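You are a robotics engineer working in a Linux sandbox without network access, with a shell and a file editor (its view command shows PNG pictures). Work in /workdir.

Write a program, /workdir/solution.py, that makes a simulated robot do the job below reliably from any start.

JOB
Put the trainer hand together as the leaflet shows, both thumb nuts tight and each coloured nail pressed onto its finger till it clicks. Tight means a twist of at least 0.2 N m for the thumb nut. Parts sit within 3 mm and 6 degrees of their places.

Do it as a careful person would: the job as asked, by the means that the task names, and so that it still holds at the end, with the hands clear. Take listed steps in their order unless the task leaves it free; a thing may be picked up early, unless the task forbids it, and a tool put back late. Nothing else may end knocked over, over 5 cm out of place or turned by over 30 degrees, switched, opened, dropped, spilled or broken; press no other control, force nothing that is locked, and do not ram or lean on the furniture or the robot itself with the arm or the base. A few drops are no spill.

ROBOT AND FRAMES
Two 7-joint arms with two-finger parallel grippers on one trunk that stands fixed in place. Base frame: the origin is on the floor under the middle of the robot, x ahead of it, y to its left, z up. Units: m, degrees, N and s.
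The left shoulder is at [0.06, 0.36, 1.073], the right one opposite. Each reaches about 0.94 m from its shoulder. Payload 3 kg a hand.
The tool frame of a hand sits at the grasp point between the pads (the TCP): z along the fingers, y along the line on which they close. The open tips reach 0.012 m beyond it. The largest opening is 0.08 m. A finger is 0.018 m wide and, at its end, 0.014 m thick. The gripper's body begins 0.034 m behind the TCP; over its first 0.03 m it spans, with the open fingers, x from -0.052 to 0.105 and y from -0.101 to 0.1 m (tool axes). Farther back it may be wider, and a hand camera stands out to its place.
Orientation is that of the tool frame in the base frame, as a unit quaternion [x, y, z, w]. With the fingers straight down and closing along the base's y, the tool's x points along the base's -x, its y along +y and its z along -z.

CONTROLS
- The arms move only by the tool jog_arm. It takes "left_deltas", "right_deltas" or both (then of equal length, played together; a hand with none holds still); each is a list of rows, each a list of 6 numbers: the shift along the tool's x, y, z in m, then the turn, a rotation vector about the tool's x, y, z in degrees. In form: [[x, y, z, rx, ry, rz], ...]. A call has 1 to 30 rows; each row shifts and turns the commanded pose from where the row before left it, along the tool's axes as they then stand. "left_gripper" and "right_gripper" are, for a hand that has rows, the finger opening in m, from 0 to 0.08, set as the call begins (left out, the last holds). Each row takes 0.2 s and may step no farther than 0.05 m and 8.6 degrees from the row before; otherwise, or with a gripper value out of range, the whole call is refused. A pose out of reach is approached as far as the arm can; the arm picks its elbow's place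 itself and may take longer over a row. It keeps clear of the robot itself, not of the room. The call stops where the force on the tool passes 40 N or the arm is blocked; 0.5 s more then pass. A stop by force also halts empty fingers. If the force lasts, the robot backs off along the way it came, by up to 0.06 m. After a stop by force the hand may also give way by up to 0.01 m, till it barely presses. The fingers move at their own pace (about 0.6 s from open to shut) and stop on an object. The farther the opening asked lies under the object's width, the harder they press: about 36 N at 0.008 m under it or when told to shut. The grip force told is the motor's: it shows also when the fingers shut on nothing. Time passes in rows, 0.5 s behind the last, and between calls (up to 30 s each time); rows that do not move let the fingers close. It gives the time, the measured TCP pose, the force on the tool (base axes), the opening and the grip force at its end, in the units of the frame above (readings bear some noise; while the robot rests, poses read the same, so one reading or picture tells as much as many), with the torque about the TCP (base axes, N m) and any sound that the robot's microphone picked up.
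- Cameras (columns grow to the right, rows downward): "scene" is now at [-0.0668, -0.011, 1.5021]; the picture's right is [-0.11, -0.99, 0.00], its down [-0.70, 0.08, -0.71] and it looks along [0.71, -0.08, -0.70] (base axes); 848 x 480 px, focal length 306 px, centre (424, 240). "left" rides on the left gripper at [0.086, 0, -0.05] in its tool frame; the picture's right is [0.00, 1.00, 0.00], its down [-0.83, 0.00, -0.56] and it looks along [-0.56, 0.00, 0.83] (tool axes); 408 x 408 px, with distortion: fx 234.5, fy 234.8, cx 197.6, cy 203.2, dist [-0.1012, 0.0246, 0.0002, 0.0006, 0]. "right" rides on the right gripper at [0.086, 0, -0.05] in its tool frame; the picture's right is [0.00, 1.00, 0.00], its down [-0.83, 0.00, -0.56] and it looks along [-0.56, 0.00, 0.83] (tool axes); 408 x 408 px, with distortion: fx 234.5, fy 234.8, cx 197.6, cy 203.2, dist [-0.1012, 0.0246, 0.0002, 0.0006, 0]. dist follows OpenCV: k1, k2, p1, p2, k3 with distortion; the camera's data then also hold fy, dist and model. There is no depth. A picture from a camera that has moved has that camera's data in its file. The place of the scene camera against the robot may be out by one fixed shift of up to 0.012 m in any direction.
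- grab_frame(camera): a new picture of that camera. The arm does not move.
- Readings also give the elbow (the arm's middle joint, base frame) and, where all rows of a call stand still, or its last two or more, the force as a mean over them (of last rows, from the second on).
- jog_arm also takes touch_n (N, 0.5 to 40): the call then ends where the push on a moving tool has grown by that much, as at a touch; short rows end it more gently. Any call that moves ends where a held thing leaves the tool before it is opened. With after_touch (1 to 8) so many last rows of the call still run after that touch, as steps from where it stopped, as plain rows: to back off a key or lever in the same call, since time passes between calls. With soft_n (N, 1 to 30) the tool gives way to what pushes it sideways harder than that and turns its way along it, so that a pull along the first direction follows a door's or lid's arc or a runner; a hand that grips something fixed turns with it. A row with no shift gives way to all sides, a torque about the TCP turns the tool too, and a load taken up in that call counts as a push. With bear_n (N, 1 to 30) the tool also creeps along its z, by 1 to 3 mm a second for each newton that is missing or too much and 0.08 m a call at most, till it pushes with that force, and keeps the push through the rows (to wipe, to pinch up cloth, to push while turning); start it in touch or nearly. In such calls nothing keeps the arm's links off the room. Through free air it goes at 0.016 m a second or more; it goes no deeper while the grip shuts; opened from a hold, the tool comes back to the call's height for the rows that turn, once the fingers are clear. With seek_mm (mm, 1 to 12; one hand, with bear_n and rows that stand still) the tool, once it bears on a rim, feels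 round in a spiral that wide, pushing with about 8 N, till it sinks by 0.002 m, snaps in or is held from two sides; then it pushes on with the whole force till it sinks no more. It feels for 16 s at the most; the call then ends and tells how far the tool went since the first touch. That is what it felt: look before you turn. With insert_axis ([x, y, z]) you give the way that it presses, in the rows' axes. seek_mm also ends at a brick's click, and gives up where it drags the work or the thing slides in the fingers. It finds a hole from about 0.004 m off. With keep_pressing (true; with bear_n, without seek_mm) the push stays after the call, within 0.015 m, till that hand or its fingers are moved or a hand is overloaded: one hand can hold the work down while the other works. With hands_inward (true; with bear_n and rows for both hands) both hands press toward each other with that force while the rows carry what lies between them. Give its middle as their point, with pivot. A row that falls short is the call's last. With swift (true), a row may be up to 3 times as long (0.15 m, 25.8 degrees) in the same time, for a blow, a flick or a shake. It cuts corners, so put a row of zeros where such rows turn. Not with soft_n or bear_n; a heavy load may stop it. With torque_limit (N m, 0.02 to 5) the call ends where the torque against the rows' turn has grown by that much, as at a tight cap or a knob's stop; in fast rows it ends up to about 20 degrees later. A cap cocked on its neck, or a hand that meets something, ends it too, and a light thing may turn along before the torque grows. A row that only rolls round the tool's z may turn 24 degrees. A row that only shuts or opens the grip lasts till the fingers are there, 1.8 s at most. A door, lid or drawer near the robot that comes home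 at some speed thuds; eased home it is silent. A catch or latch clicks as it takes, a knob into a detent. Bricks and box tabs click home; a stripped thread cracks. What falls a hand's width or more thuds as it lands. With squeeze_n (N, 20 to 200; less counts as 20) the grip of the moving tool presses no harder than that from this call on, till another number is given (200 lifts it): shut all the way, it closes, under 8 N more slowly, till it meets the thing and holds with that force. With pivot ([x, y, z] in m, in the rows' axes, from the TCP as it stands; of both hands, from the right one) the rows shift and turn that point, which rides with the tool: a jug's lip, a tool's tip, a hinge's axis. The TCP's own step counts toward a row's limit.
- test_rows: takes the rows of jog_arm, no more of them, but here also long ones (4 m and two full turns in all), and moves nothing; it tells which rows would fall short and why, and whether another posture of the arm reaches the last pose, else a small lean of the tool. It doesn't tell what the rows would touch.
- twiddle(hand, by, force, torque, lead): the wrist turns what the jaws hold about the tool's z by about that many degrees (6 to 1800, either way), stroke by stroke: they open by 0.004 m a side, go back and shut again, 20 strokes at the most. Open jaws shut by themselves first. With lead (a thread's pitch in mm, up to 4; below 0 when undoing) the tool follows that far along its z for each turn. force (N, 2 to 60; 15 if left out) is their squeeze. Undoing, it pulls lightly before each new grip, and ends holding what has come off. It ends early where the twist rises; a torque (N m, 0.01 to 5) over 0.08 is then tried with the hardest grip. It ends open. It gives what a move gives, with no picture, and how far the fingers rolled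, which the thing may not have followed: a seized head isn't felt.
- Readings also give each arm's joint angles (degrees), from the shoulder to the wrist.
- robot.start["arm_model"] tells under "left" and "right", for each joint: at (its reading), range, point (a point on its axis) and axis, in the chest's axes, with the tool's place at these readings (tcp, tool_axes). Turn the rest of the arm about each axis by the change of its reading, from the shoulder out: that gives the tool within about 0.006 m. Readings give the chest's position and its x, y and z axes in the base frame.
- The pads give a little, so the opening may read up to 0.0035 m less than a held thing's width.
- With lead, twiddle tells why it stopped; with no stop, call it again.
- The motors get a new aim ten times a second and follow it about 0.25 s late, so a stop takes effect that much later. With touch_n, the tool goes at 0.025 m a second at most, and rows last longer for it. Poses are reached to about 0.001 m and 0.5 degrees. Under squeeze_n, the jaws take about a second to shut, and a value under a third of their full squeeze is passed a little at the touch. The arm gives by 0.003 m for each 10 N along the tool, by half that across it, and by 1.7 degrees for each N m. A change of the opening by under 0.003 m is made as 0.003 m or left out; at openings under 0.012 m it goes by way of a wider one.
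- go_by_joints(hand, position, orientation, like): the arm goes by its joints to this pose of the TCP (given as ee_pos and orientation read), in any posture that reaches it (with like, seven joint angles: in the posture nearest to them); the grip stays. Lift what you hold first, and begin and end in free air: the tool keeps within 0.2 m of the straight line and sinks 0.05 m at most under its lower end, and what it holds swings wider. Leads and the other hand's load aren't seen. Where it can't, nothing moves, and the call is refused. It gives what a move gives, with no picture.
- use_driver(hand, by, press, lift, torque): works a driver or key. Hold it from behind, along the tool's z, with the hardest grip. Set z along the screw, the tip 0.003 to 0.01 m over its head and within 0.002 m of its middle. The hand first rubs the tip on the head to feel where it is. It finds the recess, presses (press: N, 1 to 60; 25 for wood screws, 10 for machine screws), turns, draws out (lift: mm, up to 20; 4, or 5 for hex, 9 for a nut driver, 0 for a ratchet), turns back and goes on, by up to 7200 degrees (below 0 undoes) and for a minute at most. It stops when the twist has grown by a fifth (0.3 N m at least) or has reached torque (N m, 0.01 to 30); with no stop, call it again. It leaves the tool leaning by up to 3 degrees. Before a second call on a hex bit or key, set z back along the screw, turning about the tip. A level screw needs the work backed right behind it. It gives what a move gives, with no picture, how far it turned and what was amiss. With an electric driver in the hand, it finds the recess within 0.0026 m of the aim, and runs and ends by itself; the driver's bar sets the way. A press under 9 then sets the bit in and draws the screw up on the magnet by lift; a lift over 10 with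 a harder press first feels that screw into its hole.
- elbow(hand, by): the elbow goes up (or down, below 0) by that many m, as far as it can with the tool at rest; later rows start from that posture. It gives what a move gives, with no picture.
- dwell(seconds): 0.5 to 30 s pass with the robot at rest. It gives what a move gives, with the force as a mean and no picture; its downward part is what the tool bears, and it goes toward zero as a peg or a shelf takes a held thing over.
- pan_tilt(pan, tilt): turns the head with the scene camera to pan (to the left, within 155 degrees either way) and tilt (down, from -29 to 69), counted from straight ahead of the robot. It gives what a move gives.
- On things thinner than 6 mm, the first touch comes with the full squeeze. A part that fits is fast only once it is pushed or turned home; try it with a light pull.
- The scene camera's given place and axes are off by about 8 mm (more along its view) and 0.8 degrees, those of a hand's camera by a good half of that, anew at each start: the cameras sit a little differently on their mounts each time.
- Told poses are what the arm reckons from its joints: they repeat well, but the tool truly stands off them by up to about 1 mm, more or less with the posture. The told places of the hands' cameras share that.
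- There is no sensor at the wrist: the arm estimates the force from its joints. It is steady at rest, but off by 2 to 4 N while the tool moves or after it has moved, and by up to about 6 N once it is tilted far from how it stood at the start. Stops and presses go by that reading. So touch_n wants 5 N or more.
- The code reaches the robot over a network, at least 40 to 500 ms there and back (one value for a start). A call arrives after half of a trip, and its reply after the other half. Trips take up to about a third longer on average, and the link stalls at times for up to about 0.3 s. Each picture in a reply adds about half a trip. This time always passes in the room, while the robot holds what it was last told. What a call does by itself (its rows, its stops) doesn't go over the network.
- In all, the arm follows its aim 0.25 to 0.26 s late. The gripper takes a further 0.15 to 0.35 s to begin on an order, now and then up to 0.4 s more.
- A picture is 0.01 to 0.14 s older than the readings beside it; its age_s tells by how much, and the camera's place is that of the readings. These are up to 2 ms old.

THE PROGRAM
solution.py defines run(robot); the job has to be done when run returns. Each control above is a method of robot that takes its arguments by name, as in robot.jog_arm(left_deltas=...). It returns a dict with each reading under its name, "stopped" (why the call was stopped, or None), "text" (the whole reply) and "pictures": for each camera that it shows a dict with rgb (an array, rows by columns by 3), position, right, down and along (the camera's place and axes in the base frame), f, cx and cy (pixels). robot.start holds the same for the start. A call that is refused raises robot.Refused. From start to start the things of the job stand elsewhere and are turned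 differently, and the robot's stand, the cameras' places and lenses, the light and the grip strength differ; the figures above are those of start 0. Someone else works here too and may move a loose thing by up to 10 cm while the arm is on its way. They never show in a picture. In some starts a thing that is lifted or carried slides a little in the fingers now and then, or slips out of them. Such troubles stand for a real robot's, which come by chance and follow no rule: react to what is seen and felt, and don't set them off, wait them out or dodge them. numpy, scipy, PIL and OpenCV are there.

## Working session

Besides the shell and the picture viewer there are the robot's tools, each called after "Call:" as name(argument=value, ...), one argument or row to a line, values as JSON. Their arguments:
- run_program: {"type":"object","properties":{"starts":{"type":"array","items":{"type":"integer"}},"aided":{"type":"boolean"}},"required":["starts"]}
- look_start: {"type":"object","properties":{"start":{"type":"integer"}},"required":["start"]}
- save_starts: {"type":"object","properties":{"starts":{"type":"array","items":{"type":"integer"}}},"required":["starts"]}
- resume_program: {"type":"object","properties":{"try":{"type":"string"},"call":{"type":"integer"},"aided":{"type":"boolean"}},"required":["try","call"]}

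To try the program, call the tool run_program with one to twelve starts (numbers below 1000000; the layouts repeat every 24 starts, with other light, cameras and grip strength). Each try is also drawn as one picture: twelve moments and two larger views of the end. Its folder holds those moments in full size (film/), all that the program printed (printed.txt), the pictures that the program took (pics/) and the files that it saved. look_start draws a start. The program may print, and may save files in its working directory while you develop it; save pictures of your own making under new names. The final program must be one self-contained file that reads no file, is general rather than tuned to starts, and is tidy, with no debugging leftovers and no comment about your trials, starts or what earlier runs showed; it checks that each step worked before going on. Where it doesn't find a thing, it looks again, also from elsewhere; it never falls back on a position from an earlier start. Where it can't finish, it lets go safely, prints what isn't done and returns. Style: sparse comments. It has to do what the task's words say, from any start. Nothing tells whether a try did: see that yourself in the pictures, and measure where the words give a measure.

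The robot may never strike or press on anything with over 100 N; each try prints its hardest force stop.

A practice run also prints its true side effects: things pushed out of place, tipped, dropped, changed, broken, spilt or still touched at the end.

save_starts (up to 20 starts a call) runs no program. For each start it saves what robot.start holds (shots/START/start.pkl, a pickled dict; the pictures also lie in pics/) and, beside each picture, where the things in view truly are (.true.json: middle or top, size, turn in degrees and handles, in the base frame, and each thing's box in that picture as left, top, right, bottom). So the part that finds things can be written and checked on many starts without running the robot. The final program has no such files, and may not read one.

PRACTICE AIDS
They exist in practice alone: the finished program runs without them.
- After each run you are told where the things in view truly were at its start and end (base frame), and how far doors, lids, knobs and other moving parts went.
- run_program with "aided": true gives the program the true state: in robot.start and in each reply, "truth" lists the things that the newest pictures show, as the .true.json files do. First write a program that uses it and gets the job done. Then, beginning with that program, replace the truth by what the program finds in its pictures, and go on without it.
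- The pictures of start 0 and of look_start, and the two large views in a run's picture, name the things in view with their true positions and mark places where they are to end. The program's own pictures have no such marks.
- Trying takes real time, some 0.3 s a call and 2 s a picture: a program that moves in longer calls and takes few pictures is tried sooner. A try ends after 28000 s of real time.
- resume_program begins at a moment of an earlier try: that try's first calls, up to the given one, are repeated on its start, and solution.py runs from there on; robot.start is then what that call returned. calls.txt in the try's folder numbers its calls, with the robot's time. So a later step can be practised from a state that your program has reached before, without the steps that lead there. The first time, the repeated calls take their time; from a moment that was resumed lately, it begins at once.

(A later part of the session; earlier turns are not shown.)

```bash
cd /workdir && cat src/12_parts.py && cat src/32_scene.py
```

```text
# ---------------------------------------------------------------- the kit
# Frames: base and plates at the front stud with y toward the wrist, fingers at the eye and nails at the socket
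# with x toward the tip; z = 0 is the underside.

STUD_GAP = 56
STUD_TOPS = (69, 74)
CUSHION_Z, PALM_Z, FINGER_Z, BACK_Z, BACK_TOP = 14, 23.7, 33.8, 45, 55.5
PIN_TOP, PEG_FROM_TIP, BED_Z, CUFF_DEPTH, THREAD = 43.2, 13.8, 10.4, 16.35, 6.5

# The leaflet: pin, heading, length, half width and nail of each finger.
DIGITS = {'thumb': ((-45.6, 3.6), -151, 68, 10.2, 'purple'),
          'little finger': ((33, -32), -69, 66, 8.75, 'blue'),
          'middle finger': ((-11, -32), -97, 96, 8.75, 'teal'),
          'index finger': ((-33, -32), -111, 82, 8.75, 'red'),
          'ring finger': ((11, -32), -83, 82, 8.75, 'yellow')}
ANY_SIDE = (0, 90, 180, -90)


def rod(x, y, radius, z0, z1):
    return prism(circle(radius, (x, y), 12), z0, z1)


def base_shape():
    cradles = []
    for pin, angle, length, half, _ in DIGITS.values():
        T, w = pose((*pin, 0)) @ turn(Z, angle) @ pose((length - 18, 0, 0)), half + 3.55
        walls = [(-w, w, 33.7), (-w, 2.35 - w, 40.5), (w - 2.35, w, 40.5)]
        cradles += [put(T, box(-4.6, 4.6, y0, y1, CUSHION_Z, top)) for y0, y1, top in walls]
    studs = [rod(0, y, 2.9, CUSHION_Z, top) for y, top in zip((0, STUD_GAP), STUD_TOPS)]
    return Shape('cradle', cradles, extras=[box(-112, 88, -142, 78, 0, CUSHION_Z)] + studs, rests=(0,))


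def board_shape(rails, stands=()):
    extras = [box(-122, 122, y - 2.5, y + 2.5, 8, 15) for y in rails] + [box(x - 4, x + 4, -88, -70, 8, 20) for x in stands]
    return Shape('board', [box(-134, 134, -114.5, 114.5, 0, 8)], extras=extras, rests=(0,))


def plate(height, bevel):
    return [prism(oblong(-26.1, 26.1, 10, 74), 0, height, 7.8, bevel),
            prism([(-26.1, 38), (-54.3, 5), (-38, -39.7), (39.8, -39.7), (43, -2.2), (26.1, 38)], 0, height, 7.8, bevel)]


def stud_holes(height):
    return [(0, y, z, 3.45, facing) for y in (0, STUD_GAP) for z, facing in ((height, 1), (0, -1))]


def wrist_pinches(z):
    return [(0, y, z, X, 52.2, cost) for y, cost in ((47, 3), (52, 0), (57, 0), (62, 0.6), (68, 4))]


def palm_shape():
    block = [prism(oblong(-25.3, 25.3, 10, 73), 8, 21.2, 3, 1.5),
             prism([(-25.3, 36), (-31.4, 10), (-31.4, -19), (39.1, -19), (39.1, -5), (25.3, 36)], 8, 21.2, 3, 1.5)]
    pins = [rod(*d[0], 2.5, 10, 19.5) for d in DIGITS.values()]
    return Shape('skin', plate(10.2, 2.4) + block, stud_holes(21.2), pins, wrist_pinches(7.5))


def finger_shape(length, half):
    bed = np.vstack([prism(oblong(20, length - 3.5, -half, half), 0, BED_Z, 4.5, 4.4),
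                     prism(oblong(20, length, 3.5 - half, half - 3.5), 2.4, BED_Z, 2.6, 2.5)])
    pieces = [prism(circle(7.5), 0, 10.5), box(0, 16, -5.1, 5.1, 0, 10.5), bed,
              prism(oblong(11.7, length - 22, -half, half), -0.2, 14.1, 4.5, 4.4)]
    peg, middle = length - PEG_FROM_TIP, length / 2 - 2
    holes = [(0, 0, 10.5, 3.2, 1), (0, 0, 0, 3.2, -1), (peg, 0, 11.8, 1.9, 1)]
    stations = [(x, abs(x - middle) / 12) for x in middle + np.arange(-28, 29, 7) if 17 < x < length - 14]
    thick = [(x, cost) for x, cost in stations if x < length - 26]
    pinches = [(x, 0, 7.5, Y, 2 * half, cost) for x, cost in stations] + [(x, 0, 9.6, Y, 2 * half, cost + 3) for x, cost in thick]
    rough = [(x, 0, 7, Z, 14.3, cost) for x, cost in thick]
    rough += [(x, 0, 7, turn(X, angle)[:3, 1], 1.64 * half + 4.8, cost + 4) for x, cost in thick[::2] for angle in (35, -35)]
    rough += [(*put(turn(Z, angle), (-3.5, 0, 6.5)), turn(Z, angle)[:3, 1], 15, 5) for angle in (0, 20, -20)]
    return Shape('skin', pieces, holes, [rod(peg, 0, 1.75, BED_Z, 12.8)], pinches, rough, ANY_SIDE)


def cuff_shape():
    pieces = [box(-29.8, 29.8, -14, 14, 16.35, 20.75), box(-29.8, -27.3, -14, 14, 0, 20.75), box(27.3, 29.8, -14, 14, 0, 20.75)]
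    pinches = [(0, 0, 12, X, 59.6, 0), (0, 0, 18.55, Y, 28, 3)]
    return Shape('pink', pieces, [(0, 0, 20.75, 3.6, 1), (0, 0, 16.35, 3.6, -1)], (), pinches, (), ANY_SIDE, (0, 180))


def nut_shape():
    pinches = [(0, 0, 9, turn(Z, angle)[:3, 0], 25.2, 0) for angle in range(0, 180, 15)]
    holes = [(0, 0, 13.5, 3, 1), (0, 0, 13.5, -12.7, 1), (0, 0, 0, 3, -1), (0, 0, 3.8, -12.7, -1)]
    return Shape('brass', [prism(circle(12.85, n=32), 3.8, 13.5)], holes, [rod(0, 0, 7, 0, 3.8)], pinches,
                 [(0, 0, 7, Z, 14, 1)], (0, 90, 180), range(0, 360, 30))


def nail_shape(colour):
    stations = [(-10.3, 2.8, 3.1), (-9.5, 4.7, 3.5), (-7, 6.9, 4.6), (-2, 7.5, 5.2), (6, 7.6, 5.5),
                (12, 6.9, 5.4), (16, 5.4, 4.4), (18.4, 3.4, 3.8), (20, 0.9, 3.4)]
    section = [(0.83, 0), (1, 0.3), (1, 0.65), (0.88, 0.85), (0.27, 1)]
    corners = [(x, side * half * y, top * z) for x, half, top in stations for y, z in section for side in (1, -1)]
    pinches = [(-8, 0, 1.8, Y, 15, 6), (2, 0, 1.8, Y, 15.2, 0), (12.5, 0, 1.8, Y, 15.2, 6)]
    rough = [(4, 0, 2.75, Z, 5.5, 0), (4.85, 0, 1.8, X, 30.3, 6)]
    return Shape(colour, [corners], [(0, 0, 0, 1.8, -1)], (), pinches, rough, ANY_SIDE)


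BASE = base_shape()
BOARDS = [board_shape((12.5, 83)), board_shape((12, 43.5), range(-100, 101, 50))]
CUSHION = Shape('plum', [prism(oblong(-28, 28, -36.3, 73.7), 0, 9.2, 5.7, 3.4)], stud_holes(9.2),
                pinches=[(0, y, 4.6, X, 56, abs(y - 24) / 20) for y in (-20, 0, 20, 24, 28, 32, 36, 56)])
CRADLE = Shape('cradle', [box(-4.6, 4.6, -12.3, 12.3, CUSHION_Z, 40)], pinches=[(0, 0, 25, X, 9.2, 0)])
PROBE = Shape(None, [box(-12, 12, -18, 18, 0, 10)])
PALM = palm_shape()
BACK = Shape('skin', plate(10.05, 3.9), stud_holes(10.05), pinches=wrist_pinches(5))
CUFF = cuff_shape()
NUT = nut_shape()
FINGERS = {(length, half): finger_shape(length, half) for _, _, length, half, _ in DIGITS.values()}
NAILS = {d[4]: nail_shape(d[4]) for d in DIGITS.values()}


class Part:
    """drawn is its place by the leaflet and placed where it came to sit, both in the frame of the base.

    entry is how far above its place it meets its stud or pin, host the part that carries that pin.
    T is its pose while it is loose, last where it was when that got lost, fast whether it is screwed or clicked on.
    """

    def __init__(self, name, shape, drawn, entry=0, host=None):
        self.name, self.shape, self.drawn, self.entry, self.host = name, shape, drawn, entry * MM, host
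        self.placed, self.T, self.last = drawn, None, None
        self.mounted, self.fast, self.tried = False, False, []
        self.is_finger, self.is_nail = shape in FINGERS.values(), shape in NAILS.values()

    def put_at(self, T):
        twin = copy.copy(self)
        twin.T, twin.tried = T, []
        return twin

    @property
    def seat(self):
        """Where it has to go as its host sits."""
        if self.host is None:
            return self.drawn
        T = self.host.placed @ inv(self.host.drawn) @ self.drawn
        return T if self.is_nail else pose(T[:3, 3], self.drawn[:3, :3])

    @property
    def centre(self):
        return put(self.T, self.shape.centre)

    @property
    def family(self):
        return self.shape.colour, self.is_finger


def kit():
    """The leaflet's steps in their order, each with its parts."""
    def on_studs(name, shape, z, stud=None):
        top = STUD_TOPS[1 if stud is None else stud] - (CUFF_DEPTH if shape is CUFF else 0)
        return Part(name, shape, flat(0, STUD_GAP * (stud or 0), z), top - z)

    palm, fingers, nails = on_studs('palm', PALM, PALM_Z), [], []
    for name, (pin, angle, length, half, colour) in DIGITS.items():
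        finger = Part(name, FINGERS[length, half], flat(*pin, FINGER_Z, angle), PIN_TOP - FINGER_Z, palm)
        nails.append(Part(colour + ' nail', NAILS[colour], finger.drawn @ flat(length - PEG_FROM_TIP + 0.45, 0, BED_Z + 0.6), 2, finger))
        fingers.append(finger)
    return [[on_studs('cushion', CUSHION, CUSHION_Z)], [palm], fingers,
            [on_studs('back', BACK, BACK_Z)], [on_studs('cuff', CUFF, BACK_TOP - CUFF_DEPTH, 1)],
            [on_studs('front nut', NUT, BACK_TOP, 0), on_studs('rear nut', NUT, BACK_TOP + 4.4, 1)], nails]


class Scene:
    """What is known of the table and the things on it."""

    def __init__(self):
        self.edge, self.base, self.boards = None, None, {}
        self.steps = kit()
        self.parts = [part for step in self.steps for part in step]

    def assembly(self, *without):
        return [(BASE, ALONE)] + [(part.shape, part.placed) for part in self.parts if part.mounted and part not in without]

    def loose(self, *without):
        return [(part.shape, part.T) for part in self.parts if part.T is not None and not part.mounted and part not in without]

    def things(self, *without):
        built = [] if self.base is None else [(shape, self.base @ seat) for shape, seat in self.assembly(*without)]
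        return built + list(self.boards.items()) + self.loose(*without)

    def around(self, point, shape, *without):
        return [(s, T) for s, T in self.things(*without) if s.colour != 'board'
                and np.linalg.norm(put(T, s.centre) - point) < s.radius + shape.radius + 0.02]

    def top(self):
        return XS[:, None] > (np.polyval(self.edge, YS) - 0.01 if self.edge is not None else 0.55 + 0 * YS)

    def on_table(self, points):
        """Which points lie safely within the table's edges."""
        x, y = points[..., 0], points[..., 1]
        span = np.vstack([put(T, shape.corners) for shape, T in [(BASE, self.base), *self.boards.items()]])[:, 1]
        return (x > np.polyval(self.edge, y) + 0.012) & (y > span.min() - 0.125) & (y < span.max() + 0.125)

    def fit_base(self, views, sigma, others):
        members = [(shape, T) for shape, T in self.assembly() if shape in (BASE, CUSHION, PALM, BACK)]
        small = [(shape, self.base @ T) for shape, T in self.assembly()[1:] if shape not in (CUSHION, PALM, BACK)]
        return Fit(members, self.base, views, sigma, CLOSE, small + others)

    def find_base(self, views):
        members = self.assembly()
        fits = [Fit(members, T, views, sigmas((20, 20, 8), (1, 1, 10)), (14, 10, 7, 5, 3, 2))
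                for T in hunt(members, views, [TABLE], [], 4, self.top(), margin=6)]
        best = max(fits, key=lambda fit: fit.score, default=None)
        if best is None or best.score < 0.42:
            return False
        self.base = levelled(best.T, TABLE)
        return True

    def find_boards(self, views):
        for shape, side in zip(BOARDS, (1, -1)):
            where = self.top() & (side * (YS - self.base[1, 3]) > 0.15)
            for T in hunt([(shape, ALONE)], views, [TABLE], [], 1, where, range(-120, -55, 4), 8):
                near = nearest_views(views, T[:3, 3], 4)
                others = [thing for thing in self.things() if thing[0] not in BOARDS]
                fit = Fit([(shape, ALONE)], T, near, sigmas((20, 20, 0.1), (0.01, 0.01, 10)), (14, 9, 5, 3, 2), others)
                if fit.score > 0.3 or shape not in self.boards:
                    self.boards[shape] = fit.T

    def weigh(self, part, T, centre, views, *without):
        near = nearest_views(views, centre)
        if near:
            fit = examine(part.shape, centre, heading(T[:3, 0]), near, self.around(centre, part.shape, *without), (9, 6, 4, 2.5, 1.8))
            if fit.score > 0.3 and fit.area > 60 and TABLE - 0.004 < put(fit.T, part.shape.centre)[2] < TABLE + 0.1:
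                return fit
        return None

    def find_parts(self, views, wanted):
        """Looks for these parts all over the table, large ones first."""
        for part in wanted:
            part.T = None
        for part in sorted(wanted, key=lambda part: -part.shape.radius):
            yaws = [0] if part.shape is NUT else range(0, 360 if part.shape in (PALM, BACK) else 180, 12)
            heights = TABLE + np.array([0.002, 0.018, 0.042])
            sites = hunt([(part.shape, ALONE)], views, heights, self.things(), 3, self.top(), yaws)
            fits = [self.weigh(part, T, put(T, part.shape.centre), views) for T in sites]
            best = max(filter(None, fits), key=lambda fit: fit.merit, default=None)
            if best:
                part.T = best.T
        for family in {part.family for part in wanted}:
            self.tell_apart([part for part in wanted if part.family == family], views)

    def tell_apart(self, parts, views):
        found = [part for part in parts if part.T is not None]
        if len({part.shape for part in parts}) < 2 or not found:
            return
        fits = [[self.weigh(part, site.T, site.centre, views, site) for site in found] for part in parts]
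        for part in parts:
            part.T = None
        for i, j in zip(*linear_sum_assignment([[-fit.merit if fit else 0 for fit in row] for row in fits])):
            if fits[i][j]:
                parts[i].T = fits[i][j].T
```

```bash
cd /workdir && cat src/40_arm.py src/60_moves.py && cat dev/trace.py && cat dev/res.py
```

```text
# ---------------------------------------------------------------- arms

DOWN = pose(rot=np.diag([-1.0, 1, -1]))
STILL = [0.0] * 6


class Trouble(Exception):
    """A step went wrong in a way that a new look and a new try may mend."""


class Lost(Exception):
    """A part can't be found or can't be taken."""


def tilt_of(T):
    """The rotation vector that leans a downward tool into T's direction."""
    z = T[..., :3, 2]
    axis = np.cross(-Z, z)
    size = np.linalg.norm(axis, axis=-1, keepdims=True)
    return axis / np.maximum(size, 1e-12) * np.arctan2(size, -z[..., 2:])


class Arm:
    """at is the measured pose of the tool, aim the commanded one."""

    def __init__(self, robot, side):
        self.robot, self.side = robot, side
        self.sign = 1 if side == 'left' else -1
        chest = pose(robot.start['chest position'], np.transpose(robot.start['chest axes']))
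        self.shoulder = put(chest, robot.start['arm_model'][side]['point'][0])
        self.home = flat(500, 450 * self.sign, 980) @ DOWN
        self.eye = Eye(inv(self.told(robot.start)) @ camera_pose(robot.start['pictures'][side]))
        self.clicks = 0
        self.read(robot.start)
        self.aim, self.settled, self.load = self.at, 2, None

    def told(self, reply):
        return pose(reply[self.side + '_ee_pos'], Rotation.from_quat(reply[self.side + '_orientation']).as_matrix())

    def read(self, reply):
        self.at = self.eye.datum @ self.told(reply)
        self.gap, self.force = reply[self.side + '_finger_gap'], np.array(reply[self.side + '_force'])
        self.reply = reply

    def call(self, name, **arguments):
        self.read(getattr(self.robot, name)(**arguments))
        self.clicks += 'snap' in str(self.reply.get('heard'))
        return self.reply['stopped']

    def resync(self):
        self.aim, self.settled = self.at, 0

    def stance(self, T):
        """How far the arm stretches, the tool's yaw, and how far that is from the middle of the wrist's range."""
        z = T[..., :3, 2]
        wrist = T[..., :3, 3] - 0.207 * z - self.shoulder
        along = (wrist * z).sum(-1)
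        stretch = np.hypot(along, np.linalg.norm(wrist - along[..., None] * z, axis=-1) - 0.088)
        middle = heading(wrist) - 45 * self.sign
        x = T[..., :3, 0]
        upright = x + (z - Z) * (x[..., 2:] / np.maximum(1 - z[..., 2:], 1e-6))
        twist = wrap(heading(-upright) - middle)
        return stretch, middle + twist, np.abs(twist)

    def reaches(self, T, spare=0.0):
        stretch, _, twist = self.stance(T)
        return (stretch < 0.706 - spare) & (twist < 150)

    def between(self, A, B, step, degrees=8.0):
        """Poses from A to B that turn the wrist the way round that its range allows."""
        a, b = (np.r_[T[:3, 3], tilt_of(T), self.stance(T)[1]] for T in (A, B))
        angle = np.hypot(b[6] - a[6], np.degrees(np.linalg.norm(b[3:6] - a[3:6])))
        angle *= 1 + 0.4 * max(np.linalg.norm(a[3:6]), np.linalg.norm(b[3:6]))
        count = max(1, int(np.ceil(max(np.linalg.norm(b[:3] - a[:3]) / step, angle / degrees))))
        return [exp(s[:6]) @ turn(Z, s[6]) @ DOWN for s in np.linspace(a, b, count + 1)[1:]]

    def rows(self, goals, step):
        rows, T = [], self.aim
        for goal in goals:
            if rows:
                rows.append(STILL)
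            for P in self.between(T, goal, step):
                d = log(inv(T) @ P)
                d[:3] = d[:3].round(4)  # as the robot does
                rows.append([float(v) for v in np.r_[d[:3], np.degrees(d[3:])]])
                T = T @ exp(d)
        return rows

    def jog(self, rows, opening=None, **options):
        if opening is not None:
            options[self.side + '_gripper'] = float(np.clip(opening, 0, 0.08))
        stopped = self.call('jog_arm', **{self.side + '_deltas': rows}, **options)
        for row in rows:
            self.aim = self.aim @ exp(np.r_[row[:3], np.radians(row[3:])])
        if stopped or 'bear_n' in options:
            self.resync()
        if self.load and (self.gap < self.load.width - 0.005 or 'left the tool' in (stopped or '')):
            self.load = None
            raise Trouble('the part slipped out of the grip')
        return stopped

    def go(self, *goals, step=0.045, opening=None, rest=0, **options):
        """Moves through the goals and rests for some rows; tells why it was stopped, if it was."""
        rows = self.rows(goals, step) + [STILL] * rest
        for first in range(0, len(rows), 30):
            stopped = self.jog(rows[first:first + 30], opening, **options)
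            if stopped:
                return stopped
        return None

    def fly(self, *goals, **options):
        """A move that ends in free air, where the measured pose also tells where the commanded one is."""
        slack = 0.006 if self.settled else 0.015
        stopped = self.go(*goals, **options)
        distance, angle = apart(self.aim, self.at)
        if stopped or distance > slack or angle > 4:
            self.resync()
            raise Trouble(f'the {self.side} arm did not get there: {stopped or "it fell short"}')
        self.settled += 1
        self.aim = self.aim @ exp(log(inv(self.aim) @ self.at) / min(self.settled, 8))

    def poise(self, T):
        """Goes to a pose in free air as closely as the arm can."""
        self.fly(T, step=0.008)
        for tolerance in np.linspace(0.3, 0.8, 10) * MM:
            error = T[:3, 3] - self.at[:3, 3]
            if np.linalg.norm(error[:2]) < tolerance:
                return
            self.go(pose(0.25 * error) @ self.aim)

    def set_jaws(self, opening):
        return self.jog([STILL], opening)

    def look(self):
        return View(self.eye, self.robot.grab_frame(camera=self.side)['pictures'][self.side], self.gap)

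    def facing(self, rotation, target, distance, sideways=0, upward=6):
        """The tool pose of this rotation whose camera sees the target from that distance, so many degrees off its axis."""
        lens = self.eye.on_tool @ self.eye.mount
        ray = unit(np.r_[np.tan(np.radians([sideways, -upward])), 1])
        return pose(target - rotation[:3, :3] @ put(lens, distance * ray), rotation[:3, :3])


# ---------------------------------------------------------------- moving and looking

OVERVIEW = [((0.75, 0.06), 0.36, 0), ((0.78, 0.33), 0.30, 45), ((0.76, 0.30), 0.33, 0), ((0.78, 0.30), 0.30, -60)]
FURTHER = [((0.66, 0.12), 0.25, 60), ((0.84, 0.10), 0.25, -45), ((0.66, 0.42), 0.25, -30), ((0.84, 0.45), 0.25, 30)]


@functools.lru_cache(maxsize=None)
def envelope(shape):
    return lattice(*np.c_[shape.corners.min(0), shape.corners.max(0)].ravel() / MM, 7)


def backed_off(T, distance):
    """A tool pose moved upward within the planes of its pads."""
    return pose(distance * unit(Z - T[2, 1] * T[:3, 1])) @ T


class Workplace:
    """The two arms over the table. gauge is the one whose camera measured the base last."""

    def __init__(self, robot):
        self.arms = [Arm(robot, 'left'), Arm(robot, 'right')]
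        self.scene = Scene()
        self.active, self.gauge = self.arms[1], None

    def other(self, arm):
        return self.arms[arm is self.arms[0]]

    def nearest(self, point):
        return min(self.arms, key=lambda arm: np.linalg.norm(arm.shoulder - point) - 0.04 * (arm is self.active))

    def relief(self, *without):
        return Relief(self.scene.things(*without), [(part.shape, part.T) for part in without if part.T is not None])

    def room(self, arm, path, relief, opening=None):
        """How far the tool, with what it holds, could sink at each pose."""
        room = np.min([relief.tool_room(path, gap, 6) for gap in np.linspace(arm.gap, arm.gap if opening is None else opening, 3)], 0)
        if arm.load:
            room = np.minimum(room, relief.room(path @ inv(arm.load.G), envelope(arm.load.part.shape), 6))
        return room

    def travel(self, arm, goal, opening=None, alone=True):
        """Goes to a pose in free air, up and over whatever is in the way."""
        if alone:
            self.park(self.other(arm))
            self.active = arm
        path = np.array([arm.aim] + arm.between(arm.aim, goal, 0.008, 2.5))
        room = self.room(arm, path, self.relief(), opening)
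        lack = np.clip(apart(arm.aim, goal)[0] / 4, 0.008, 0.022) - room
        height = (path[:, 2, 3] + lack).max() if lack.max() > 0 else 0
        step = 0.03 if arm.load else 0.045
        if height > arm.aim[2, 3] + MM:
            arm.fly(raised(arm.aim, height - arm.aim[2, 3]), step=step)
        over = [raised(goal, height - goal[2, 3])] if height > goal[2, 3] + MM else []
        arm.fly(*over, goal, step=step, opening=opening)

    def park(self, arm):
        if apart(arm.aim, arm.home)[0] > 0.02:
            self.travel(arm, arm.home, alone=False)

    def shoot(self, arm, target, distance, sideways=0, yaw=None):
        """A list of one view of the target, or of none where the arm has no place to look from."""
        relief, yaw = self.relief(), heading(target - arm.shoulder) if yaw is None else yaw
        for far, tilt in sorted(itertools.product((1, 1.2, 1.45, 1.8), (0, 8, 16, 24, 32)), key=lambda p: p[0] + p[1] / 60):
            T = arm.facing(leaned(arm, target, tilt, yaw), target, distance * far, sideways)
            if arm.reaches(T, 0.004) and relief.tool_room(T[None], 0.08, 6)[0] > 0.012:
                self.travel(arm, T, 0.08)
                return [arm.look()]
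        return []

    def shoot_pair(self, arm, target, distance, yaw=None):
        first = 16 if put(inv(arm.aim), target)[1] > 0 else -16
        return self.shoot(arm, target, distance, first, yaw) + self.shoot(arm, target, distance, -first, yaw)

    def sight(self, arm, T, point=None, opening=None):
        """Goes to T and looks, first from over the point if one is given.

        The tool is turned as at T, so that the camera errs alike where a part is taken and where it is placed.
        """
        views = []
        if point is not None:
            stands = sorted(itertools.product((0.1, 0.115, 0.13, 0.15), (26, 18, 10, 2)), key=lambda p: p[0] - p[1] / 400)
            poses = np.array([arm.facing(T, point, distance, 0, upward) for distance, upward in stands])
            for over in poses[arm.reaches(poses, 0.004) & (self.room(arm, poses, self.relief(), opening) > 0.01)][:1]:
                self.travel(arm, over, opening)
                views.append(arm.look())
        self.travel(arm, T, opening)
        return views + [arm.look()]

    def sweep(self, arm, stations):
        return [view for (x, y), distance, yaw in stations
                for view in self.shoot(arm, np.array([x, y * arm.sign, TABLE + 0.01]), distance, yaw=yaw * arm.sign)]

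    def base_middle(self):
        return put(self.scene.base, np.array([-15, -55, 30]) * MM)

    def track_base(self, views):
        """Refines the base's pose; tells whether it is still about where it was."""
        scene = self.scene
        fit = scene.fit_base(views, sigmas((4, 4, 0.2), (0.03, 0.03, 2)), scene.loose())
        if fit.score < 0.32 or fit.count < 80:
            return False
        scene.base = levelled(fit.T, TABLE)
        self.gauge = next(arm for arm in self.arms if arm.eye is views[0].eye)
        return True

    def track_host(self, part, views):
        """Refines where the part's host sits, as these views show it; tells whether it is still about there."""
        scene, host = self.scene, part.host
        T = scene.base @ levelled(host.placed, host.drawn[2, 3])
        others = scene.around(put(T, host.shape.centre), host.shape, host)
        fit = Fit([(host.shape, ALONE)], T, views, sigmas((2, 2, 0.7), (0.05, 0.05, 1.5)), CLOSE, others)
        if fit.score > 0.4:
            host.placed = inv(scene.base) @ fit.T
        return fit.score > 0.4

    def check_base(self, arm):
        views = self.shoot_pair(arm, self.base_middle(), 0.18)
        if self.track_base(views):
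            return
        for stations in (OVERVIEW[:1], FURTHER[:2]):
            views += self.sweep(arm, stations)
            if self.scene.find_base(views) and self.track_base(self.shoot_pair(arm, self.base_middle(), 0.18)):
                return
        raise Trouble('the base is not to be seen')

    def calibrate(self, views):
        """Finds how the camera sits on its hand, from views of the base all round."""
        fit = Fit([(BASE, ALONE)], self.scene.base, views, sigmas((20, 20, 0.3), (0.1, 0.1, 10)), (14, 10, 7) + CLOSE, mounts=True)
        if fit.score > 0.45:
            self.scene.base = fit.T
        else:
            views[0].eye.mount = np.eye(4)
        return fit.score > 0.45

    def get_to_know(self, arm):
        """Calibrates an arm's camera; gives the views for that, and those of its half of the table."""
        wide = self.sweep(arm, OVERVIEW[:1])
        arm.eye.white = white_of(wide[0])
        wide[0].refresh()
        for more in ([], FURTHER[:1], FURTHER[1:2]):
            wide += self.sweep(arm, more)
            if self.scene.find_base(wide):
                close = [view for yaw, distance in ((-130, 0.22), (-65, 0.2), (0, 0.17), (55, 0.2))
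                         for view in self.shoot(arm, self.base_middle(), distance, yaw=yaw * arm.sign)]
                if self.calibrate(wide[-1:] + close):
                    return wide[-1:] + close, wide + self.sweep(arm, OVERVIEW[1:])
                wide = []
        raise Trouble('the base was not found')

    def feel_table(self, arm):
        """Touches free, flat ground to learn how far off the arm's heights are."""
        places = flat_places(self.scene, self.relief(), PROBE)
        spot = min(places[places[:, 2, 3] < TABLE + MM, :3, 3], key=lambda p: np.hypot(p[0] - 0.68, p[1] - 0.2 * arm.sign))
        touching = pose(spot + 0.0124 * Z) @ DOWN
        self.travel(arm, raised(touching, 0.012), 0)
        if arm.go(raised(touching, -0.008), step=0.002, touch_n=6):
            shift = pose((0, 0, touching[2, 3] - arm.at[2, 3]))
            if abs(shift[2, 3]) < 0.005:
                arm.eye.datum, arm.aim = shift @ arm.eye.datum, shift @ arm.aim
        arm.fly(raised(arm.aim, 0.04))

    def survey(self):
        scene = self.scene
        rounds = {arm: self.get_to_know(arm) for arm in self.arms}
        views = [view for _, wide in rounds.values() for view in wide]
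        for view in views:
            view.refresh()
        scene.edge = front_edge(views)
        if scene.edge is None:
            scene.edge = np.array([0, put(scene.base, BASE.corners)[:, 0].min() - 0.03])
        scene.find_parts(views, scene.parts)
        scene.find_boards(views)
        for arm in self.arms[::-1]:
            self.feel_table(arm)
            self.calibrate(rounds[arm][0])

    def inspect(self, part, swing=0):
        """Measures a part closely where it is thought to be; tells whether it is there."""
        scene, centre, shape = self.scene, part.centre, part.shape
        on_base = np.linalg.norm(centre - put(scene.base @ part.seat, shape.centre)) < 0.012
        arm = self.active if on_base else self.nearest(centre)
        views = self.shoot_pair(arm, centre, 0.11 + 0.9 * shape.radius, heading(centre - arm.shoulder) - swing * arm.sign)
        if on_base and views and not self.track_base(views):
            known = scene.base
            self.check_base(arm)
            if apart(known, scene.base)[0] > 0.005:
                part.T = scene.base @ inv(known) @ part.T
                return self.inspect(part, swing)
        expected, part.last, part.T = part.T, centre, None
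        if not views:
            return False
        others = scene.around(centre, shape)
        fit = judge(shape, expected, views, others, CLOSE)
        if not on_base or fit.score < 0.6:
            rival = examine(shape, centre, heading(expected[:3, 0]), views, others, (9, 6) + CLOSE[1:])
            rival = examine(shape, put(rival.T, shape.centre), heading(rival.T[:3, 0]), views, others, CLOSE[1:])
            if rival.merit > fit.merit + 0.1 * on_base:
                fit = rival
        if (fit.score < 0.4) if on_base else (fit.score < 0.5 or fit.area < 60):
            return False
        owner = part
        for kin in scene.parts:
            if kin.family == part.family and kin.shape is not shape and not kin.mounted and not on_base:
                rival = judge(kin.shape, fit.T @ pose(owner.shape.centre - kin.shape.centre), views, others, CLOSE)
                if rival.merit > fit.merit + 0.03:
                    owner, fit = kin, rival
        if owner is not part:
            part.T = owner.T
        owner.T = fit.T
        if on_base and part.is_nail:
            self.track_host(part, views)
        return owner is part

    def confirm(self, part):
        """Looks for a part where it is thought to be, from two sides if need be."""
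        expected = part.T
        for swing in (0, 80):
            part.T = expected if part.T is None else part.T
            if self.inspect(part, swing):
                return True
        return False

    def locate(self, part):
        """Finds a part: where it was, around there, on the whole table, and from further places."""
        scene = self.scene
        if part.T is not None and self.confirm(part):
            return
        views = []
        for scope in ('near', OVERVIEW, FURTHER):
            if scope != 'near':
                views += [view for arm in sorted(self.arms, key=lambda arm: arm is not self.active) for view in self.sweep(arm, scope)]
                scene.find_base(views)
                scene.find_boards(views)
                self.gauge = None
            elif part.last is not None:
                views += self.shoot_pair(self.nearest(part.last), np.r_[part.last[:2], TABLE + 0.02], 0.25)
            if views:
                scene.find_parts(views, [p for p in scene.parts if not p.mounted and (p.T is None or p is part or scope is FURTHER)])
                if part.T is not None and self.confirm(part):
                    return
        raise Lost(f'the {part.name} is nowhere to be seen')


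# ======== dev tracer
import pickle as _pk, time as _tm, traceback as _tb
_ORIG={'trainer hand base':(12.5,31,-37),'hand cushion':(0,-18.7,-4.8),'trainer palm':(5.7,-17.1,-11),'trainer hand back':(5.7,-17.1,-5.5),'wrist cuff':(0,0,-10.4),'thumb nut':(0,0,-7)}
_SH={'trainer hand base':BASE,'hand cushion':CUSHION,'trainer palm':PALM,'trainer hand back':BACK,'wrist cuff':CUFF,'thumb nut':NUT,'trainer thumb':FINGERS[68,10.2],'trainer medium finger':FINGERS[82,8.75],'trainer long finger':FINGERS[96,8.75],'trainer short finger':FINGERS[66,8.75]}
for _n,_L in (('trainer thumb',68),('trainer medium finger',82),('trainer long finger',96),('trainer short finger',66)): _ORIG[_n]=(-(_L-7.5)/2,0,-7.4)
for _c in NAILS: _ORIG[_c+' trainer nail']=(-4.7,0,-2.8); _SH[_c+' trainer nail']=NAILS[_c]
class _S: f=None; n=0; t=0; truth=[]; rec=[]; depth=0; job=None; fit=None; states=[]
def _say(*a):
    _S.f.write('%4d %5.0f '%(_S.n,_S.t)+' '*_S.depth+' '.join(str(x) for x in a)+'\n'); _S.f.flush()
def _v(x,k=1): return '('+','.join('%.*f'%(k,v) for v in x)+')'
def _vs_truth(shape,T):
    ts=[t for t in _S.truth if _SH.get(t['name']) is shape]
    if not ts: return ''
    if T is None: return 'true '+' '.join(_v(np.array(t['centre'])/MM,0)+'t%d'%t['tilt'] for t in ts)
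    cs=[put(T,-np.array(_ORIG[t['name']])*MM) for t in ts]; k=int(np.argmin([np.linalg.norm(c-t['centre']) for c,t in zip(cs,ts)])); t=ts[k]
    ex=-90 if ('finger' in t['name'] or t['name']=='trainer thumb' or 'nail' in t['name']) else 0
    dy=wrap(heading(T[:3,0])-t['yaw']-ex); dy=0 if shape is NUT else wrap(2*dy)/2 if shape is CUFF else dy
    return 'err'+_v((cs[k]-t['centre'])/MM)+' yaw%.1f tilt %.0f/%d'%(dy,np.degrees(np.arccos(np.clip(T[2,2],-1,1))),t['tilt'])
class _Spy:
    def __init__(s,r): s.r=r; s.start=r.start; s.Refused=r.Refused
    def __getattr__(s,name):
        def call(**k):
            try: r=getattr(s.r,name)(**k)
            except s.r.Refused as e: _say('REFUSED',name,e); raise
            _S.n+=1; _S.t=r.get('time_s',_S.t)
            if r.get('truth') and r.get('pictures'): _S.truth=r['truth']
            _S.rec.append((name,k,{a:({c:{x:y for x,y in p.items() if x!='rgb'} for c,p in b.items()} if a=='pictures' else b) for a,b in r.items() if a!='text'}))
            if r.get('stopped') or r.get('heard') or name=='twiddle':
                h=k.get('hand') or ('left' if 'left_deltas' in k else 'right')
                _say('~',name,{a:b for a,b in k.items() if a in('touch_n','bear_n','by')},str(r.get('stopped')).split('; the commanded')[0].replace('the force on the tool changed by as much as was asked','touch').replace('stopped in ','')[:130],'HEARD '+str(r['heard']) if r.get('heard') else '','F',_v(r[h+'_force'],0),'z%.1f'%(r[h+'_ee_pos'][2]*1000-740),'gap%.1f'%(r[h+'_finger_gap']*1000),[b for a,b in r.items() if 'went' in a or 'rolled' in a])
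            return r
        return call
_fit_init=Fit.__init__
def _init(s,*a,**k): _fit_init(s,*a,**k); _S.fit=s; _S.fits.append(s)
_S.fits=[]; Fit.__init__=_init
def _state(j):
    sc=j.scene
    return dict(edge=sc.edge,base=sc.base,boards=[sc.boards[b] for b in BOARDS],parts=[(p.T,p.last,p.mounted,list(p.tried),p.placed,p.fast) for p in sc.parts],eyes=[(a.eye.on_tool,a.eye.mount,a.eye.datum,a.eye.white) for a in j.arms],aims=[a.aim for a in j.arms],shoulders=[a.shoulder for a in j.arms],active=j.arms.index(j.active))
def _hold(h): return '%s %s G%s lean%.0f/%.0f open%.0f room%.1f c%.1f%s'%(h.part.name,h.arm.side[0],_v(h.G[:3,3]/MM,0),lean(h.start) if h.start is not None else -1,lean(h.G),(h.opening-h.width)/MM,h.room/MM,h.cost,'' if h.square else ' unsquare')
def _wrap(name,pre=None,post=None):
    old=getattr(Job,name)
    def new(j,*a,**k):
        if name in('mount','inspect','pick','look_in_hand','bring','put_down','track_host'): _S.states.append((name,getattr(a[0],'name',None) or a[0].part.name,_S.n,_state(j),getattr(a[0],'G',None)))
        c=pre(j,*a) if pre else None
        if isinstance(c,str): _say(name,c)
        _S.depth+=1; _S.fits=[]
        try: r=old(j,*a,**k)
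        except Exception as e: _S.depth-=1; _say(name,'!!',type(e).__name__,e); raise
        _S.depth-=1
        if post: _say(name,post(j,r,c,*a))
        return r
    setattr(Job,name,new)
def _insp(j,r,c,p,*a):
    f=[f for f in _S.fits if f.T is p.T] or sorted([f for f in _S.fits if hasattr(f,'merit')],key=lambda f:-f.merit)[:1]
    s='%s %s '%(p.name,r)+('score%.2f n%d area%.0f '%(f[0].score,f[0].count,f[0].area) if f else '')+_vs_truth(p.shape,p.T if r else None)
    if r:
        m=j.misplacement(p)
        riv=[g.merit for g in _S.fits if hasattr(g,'merit') and (g.shape is not p.shape or g.T[:3,2]@p.T[:3,2]<.7)]
        o=inv(j.scene.base@p.seat)@p.T
        s+=' seat(%.1f,%.1f,%.1f,%.1f)'%(m[0]/MM,m[1]/MM,m[2],m[3])+(' rel'+_v(o[:3,3]/MM)+_v(np.degrees(log(o)[3:]))+_nail(j,p) if p.is_nail else '') if m[0]<.02 else ' at'+_v(p.centre/MM,0)+(' gap%.2f'%(f[0].merit-max(riv)) if riv and f else '')
    return s
def _hand(j,r,G,h,v):
    d=log(G@inv(h.G)); f=_S.fits[0]
    return 'score%s n%d moved%s%s '%('/'.join('%.2f'%g.score for g in _S.fits),f.count,_v(d[:3]/MM),_v(np.degrees(d[3:])))+_vs_truth(h.part.shape,h.arm.at@inv(h.G))
_wrap('mount',lambda j,p:p.name)
_wrap('inspect',None,_insp)
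_wrap('pick',lambda j,h:_hold(h))
_wrap('grasp',lambda j,h,T:'look score%.2f n%d corr%s'%(_S.fit.score,_S.fit.count,_v((T[:3,3]-h.start[:3,3])/MM)),lambda j,r,c,h,T:'gap%.1f F%s'%(h.arm.gap/MM,_v(h.arm.force,0)))
_wrap('look_in_hand',lambda j,h,v:h.G,_hand)
_wrap('place',lambda j,h,r:'lift%.1f lean%.0f play%.0f c%.1f'%(r.goal[2,3]/MM,lean(j.scene.base@h.part.seat@r.goal@h.G),r.play/MM,r.cost))
_wrap('thread',lambda j,a,T,h:(_S.fit.score,_S.fit.count,_aim(j,a,T)),lambda j,r,c,a,T,h:'%s off%s F%s | hover base %.2f n%d %s'%(r,_v((a.arm.at[:3,3]-T[:3,3])/MM),_v(a.arm.force,0),*c))
def _tp(t):
    extra=-90 if ('finger' in t['name'] or t['name']=='trainer thumb' or 'nail' in t['name']) else 0
    return pose(t['centre'])@turn(Z,t['yaw']+extra)@flat(*_ORIG[t['name']])
def _true(shape,near):
    ts=[t for t in _S.truth if _SH.get(t['name']) is shape]
    return min(ts,key=lambda t:np.linalg.norm(near-t['centre'])) if ts else None
def _aim(j,h,T):
    # true miss (seat frame) if the tool goes to T, from the truth in the last picture
    p=h.part; seat=j.scene.base@p.seat; mid=put(seat,p.shape.centre); t=_true(p.shape,mid); host=p.host.shape if p.host else BASE; u=_true(host,mid)
    if t is None or u is None or _S.looked is None: return ''
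    goal=_tp(u)@inv(p.host.drawn if p.host else ALONE)@p.drawn
    now=_tp(t)[:3,3]+T[:3,3]-_S.looked[h.arm.side]
    return 'miss'+_v((seat[:3,:3].T@(now-goal[:3,3]))[:2]/MM)
_S.looked={}
_look=Arm.look
def _lk(a): _S.looked[a.side]=a.at[:3,3].copy(); return _look(a)
Arm.look=_lk
def _nail(j,p):
    f=p.host; mid=put(j.scene.base@f.seat,f.shape.centre); t=_true(f.shape,mid); n=_true(p.shape,mid)
    if t is None or n is None: return ''
    N=inv(_tp(t)@inv(f.drawn)@p.drawn)@_tp(n)
    return ' TRUE%s y%.0f t%d%s'%(_v(N[:3,3]/MM),heading(N[:3,0]),n['tilt'],' fast'*p.fast)
_poise=Arm.poise
def _ps(a,T):
    _poise(a,T); _say('poise off%s'%_v((a.at[:3,3]-T[:3,3])/MM),_aim(_S.job,a.load,a.at))
Arm.poise=_ps
def _th(j,r,c,p,v):
    d=inv(c)@p.host.placed; f=_S.fit
    return '%s v%d score%.2f n%d d%s%.1f '%(r,len(v),f.score,f.count,_v((put(d,(inv(p.host.drawn)@p.drawn)[:3,3])-(inv(p.host.drawn)@p.drawn)[:3,3])/MM),heading(d[:3,0]))+_vs_truth(p.host.shape,j.scene.base@p.host.placed)
_wrap('track_host',lambda j,p,v:p.host.placed,_th)
_wrap('take_aim')
def _pr(j,r,c,a,force,free,floor):
    o=put(inv(j.scene.base@a.load.part.seat),(a.at@inv(a.load.G))[:3,3])/MM if a.load else (a.at[:3,3]-(0,0,floor))/MM
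    return 'to%d at%s F%.1f h%.1f'%(force,_v(o),a.force[2]-free,o[2]+.285*(a.force[2]-free))
_wrap('press_home',None,lambda j,r,c,n:str(r))
_wrap('nudge',lambda j,p,n:'%s %s shift%s lean%.0f c%.1f'%(p.name,n.arm.side[0],_v(n.shift/MM,0),lean(n.start),n.cost))
_wrap('track_base',None,lambda j,r,c,v:'%s score%.2f n%d '%(r,_S.fit.score,_S.fit.count)+_vs_truth(BASE,j.scene.base))
_wrap('calibrate',None,lambda j,r,c,v:'%s score%.2f mount%s '%(r,_S.fit.score,_v(v[0].eye.mount[:3,3]/MM))+_vs_truth(BASE,j.scene.base))
_wrap('feel_table',None,lambda j,r,c,a:'%.1f'%(a.eye.datum[2,3]/MM))
_wrap('survey',None,lambda j,r,c:'edge %s missing %s shift %s'%(_v(j.scene.edge,3),[p.name for p in j.scene.parts if p.T is None],_v(base_shift(j.scene,j.arms)/MM,0)))
_wrap('put_down',lambda j,h:_hold(h),lambda j,r,c,h:'at'+_v(h.part.centre/MM,0))
_wrap('hand_over',lambda j,h:'',lambda j,r,c,h:_hold(r))
_wrap('tighten',None,lambda j,r,c,n:str(r))
_wrap('recover',lambda j,*a:'')
_wrap('draw_base_near',None,lambda j,r,c:'rest '+_v(base_shift(j.scene,j.arms)/MM,0))
_wrap('bring'); _wrap('review')
_job_init=Job.__init__
def _ji(j,r): _job_init(j,r); _S.job=j; _hook(j)
Job.__init__=_ji
def _hook(j): pass
def _restore(j,st):
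    sc=j.scene; sc.edge,sc.base=st['edge'],st['base']; sc.boards=dict(zip(BOARDS,st['boards']))
    for p,(T,last,m,tried,*r) in zip(sc.parts,st['parts']):
        p.T,p.last,p.mounted,p.tried=T,last,m,list(tried)
        if r: p.placed,p.fast=r
    for a,e,aim,sh in zip(j.arms,st['eyes'],st['aims'],st['shoulders']): a.eye.on_tool,a.eye.mount,a.eye.datum,a.eye.white=e; a.aim=aim; a.shoulder=sh; a.read(a.reply)
    j.active=j.arms[st['active']]
_run=run
def run(robot):
    _S.f=open('trace.txt','w'); _S.truth=robot.start.get('truth') or []; t0=_tm.process_time()
    if len(robot.start.get('pictures',{}))<3:
        st=robot.dwell(seconds=.5); st['pictures']={h:robot.grab_frame(camera=h)['pictures'][h] for h in ('left','right')}; st['arm_model']={h:{'point':[[.06,y,0]]} for h,y in (('left',.36),('right',-.36))}; robot.start=st
    try: _run(_Spy(robot))
    except Exception: _say(_tb.format_exc()); print(_tb.format_exc()[-400:])
    finally:
        _pk.dump(dict(start={a:b for a,b in robot.start.items() if a!='text'},rec=_S.rec,states=_S.states),open('rec.pkl','wb'))
        print('sim %.0f s, cpu %.0f s, calls %d'%(_S.t,_tm.process_time()-t0,_S.n))
# usage: python3 dev/res.py RUN CALL  -> dev/_state.py (restores the job's state at that call)
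import pickle,sys,base64,zlib
d=pickle.load(open(f'/workdir/runs/{sys.argv[1]}/rec.pkl','rb')); n=int(sys.argv[2])
st=[x for x in d['states'] if x[2]<=n][-1]; print(st[:3])
open('/workdir/dev/_state.py','w').write(f"import base64,zlib\n_ST=_pk.loads(zlib.decompress(base64.b64decode({base64.b64encode(zlib.compress(pickle.dumps(st[3])))!r})))\ndef _hook(j): _restore(j,_ST)\nJob.survey=lambda j:None\nJob.draw_base_near=lambda j:None\n")
```

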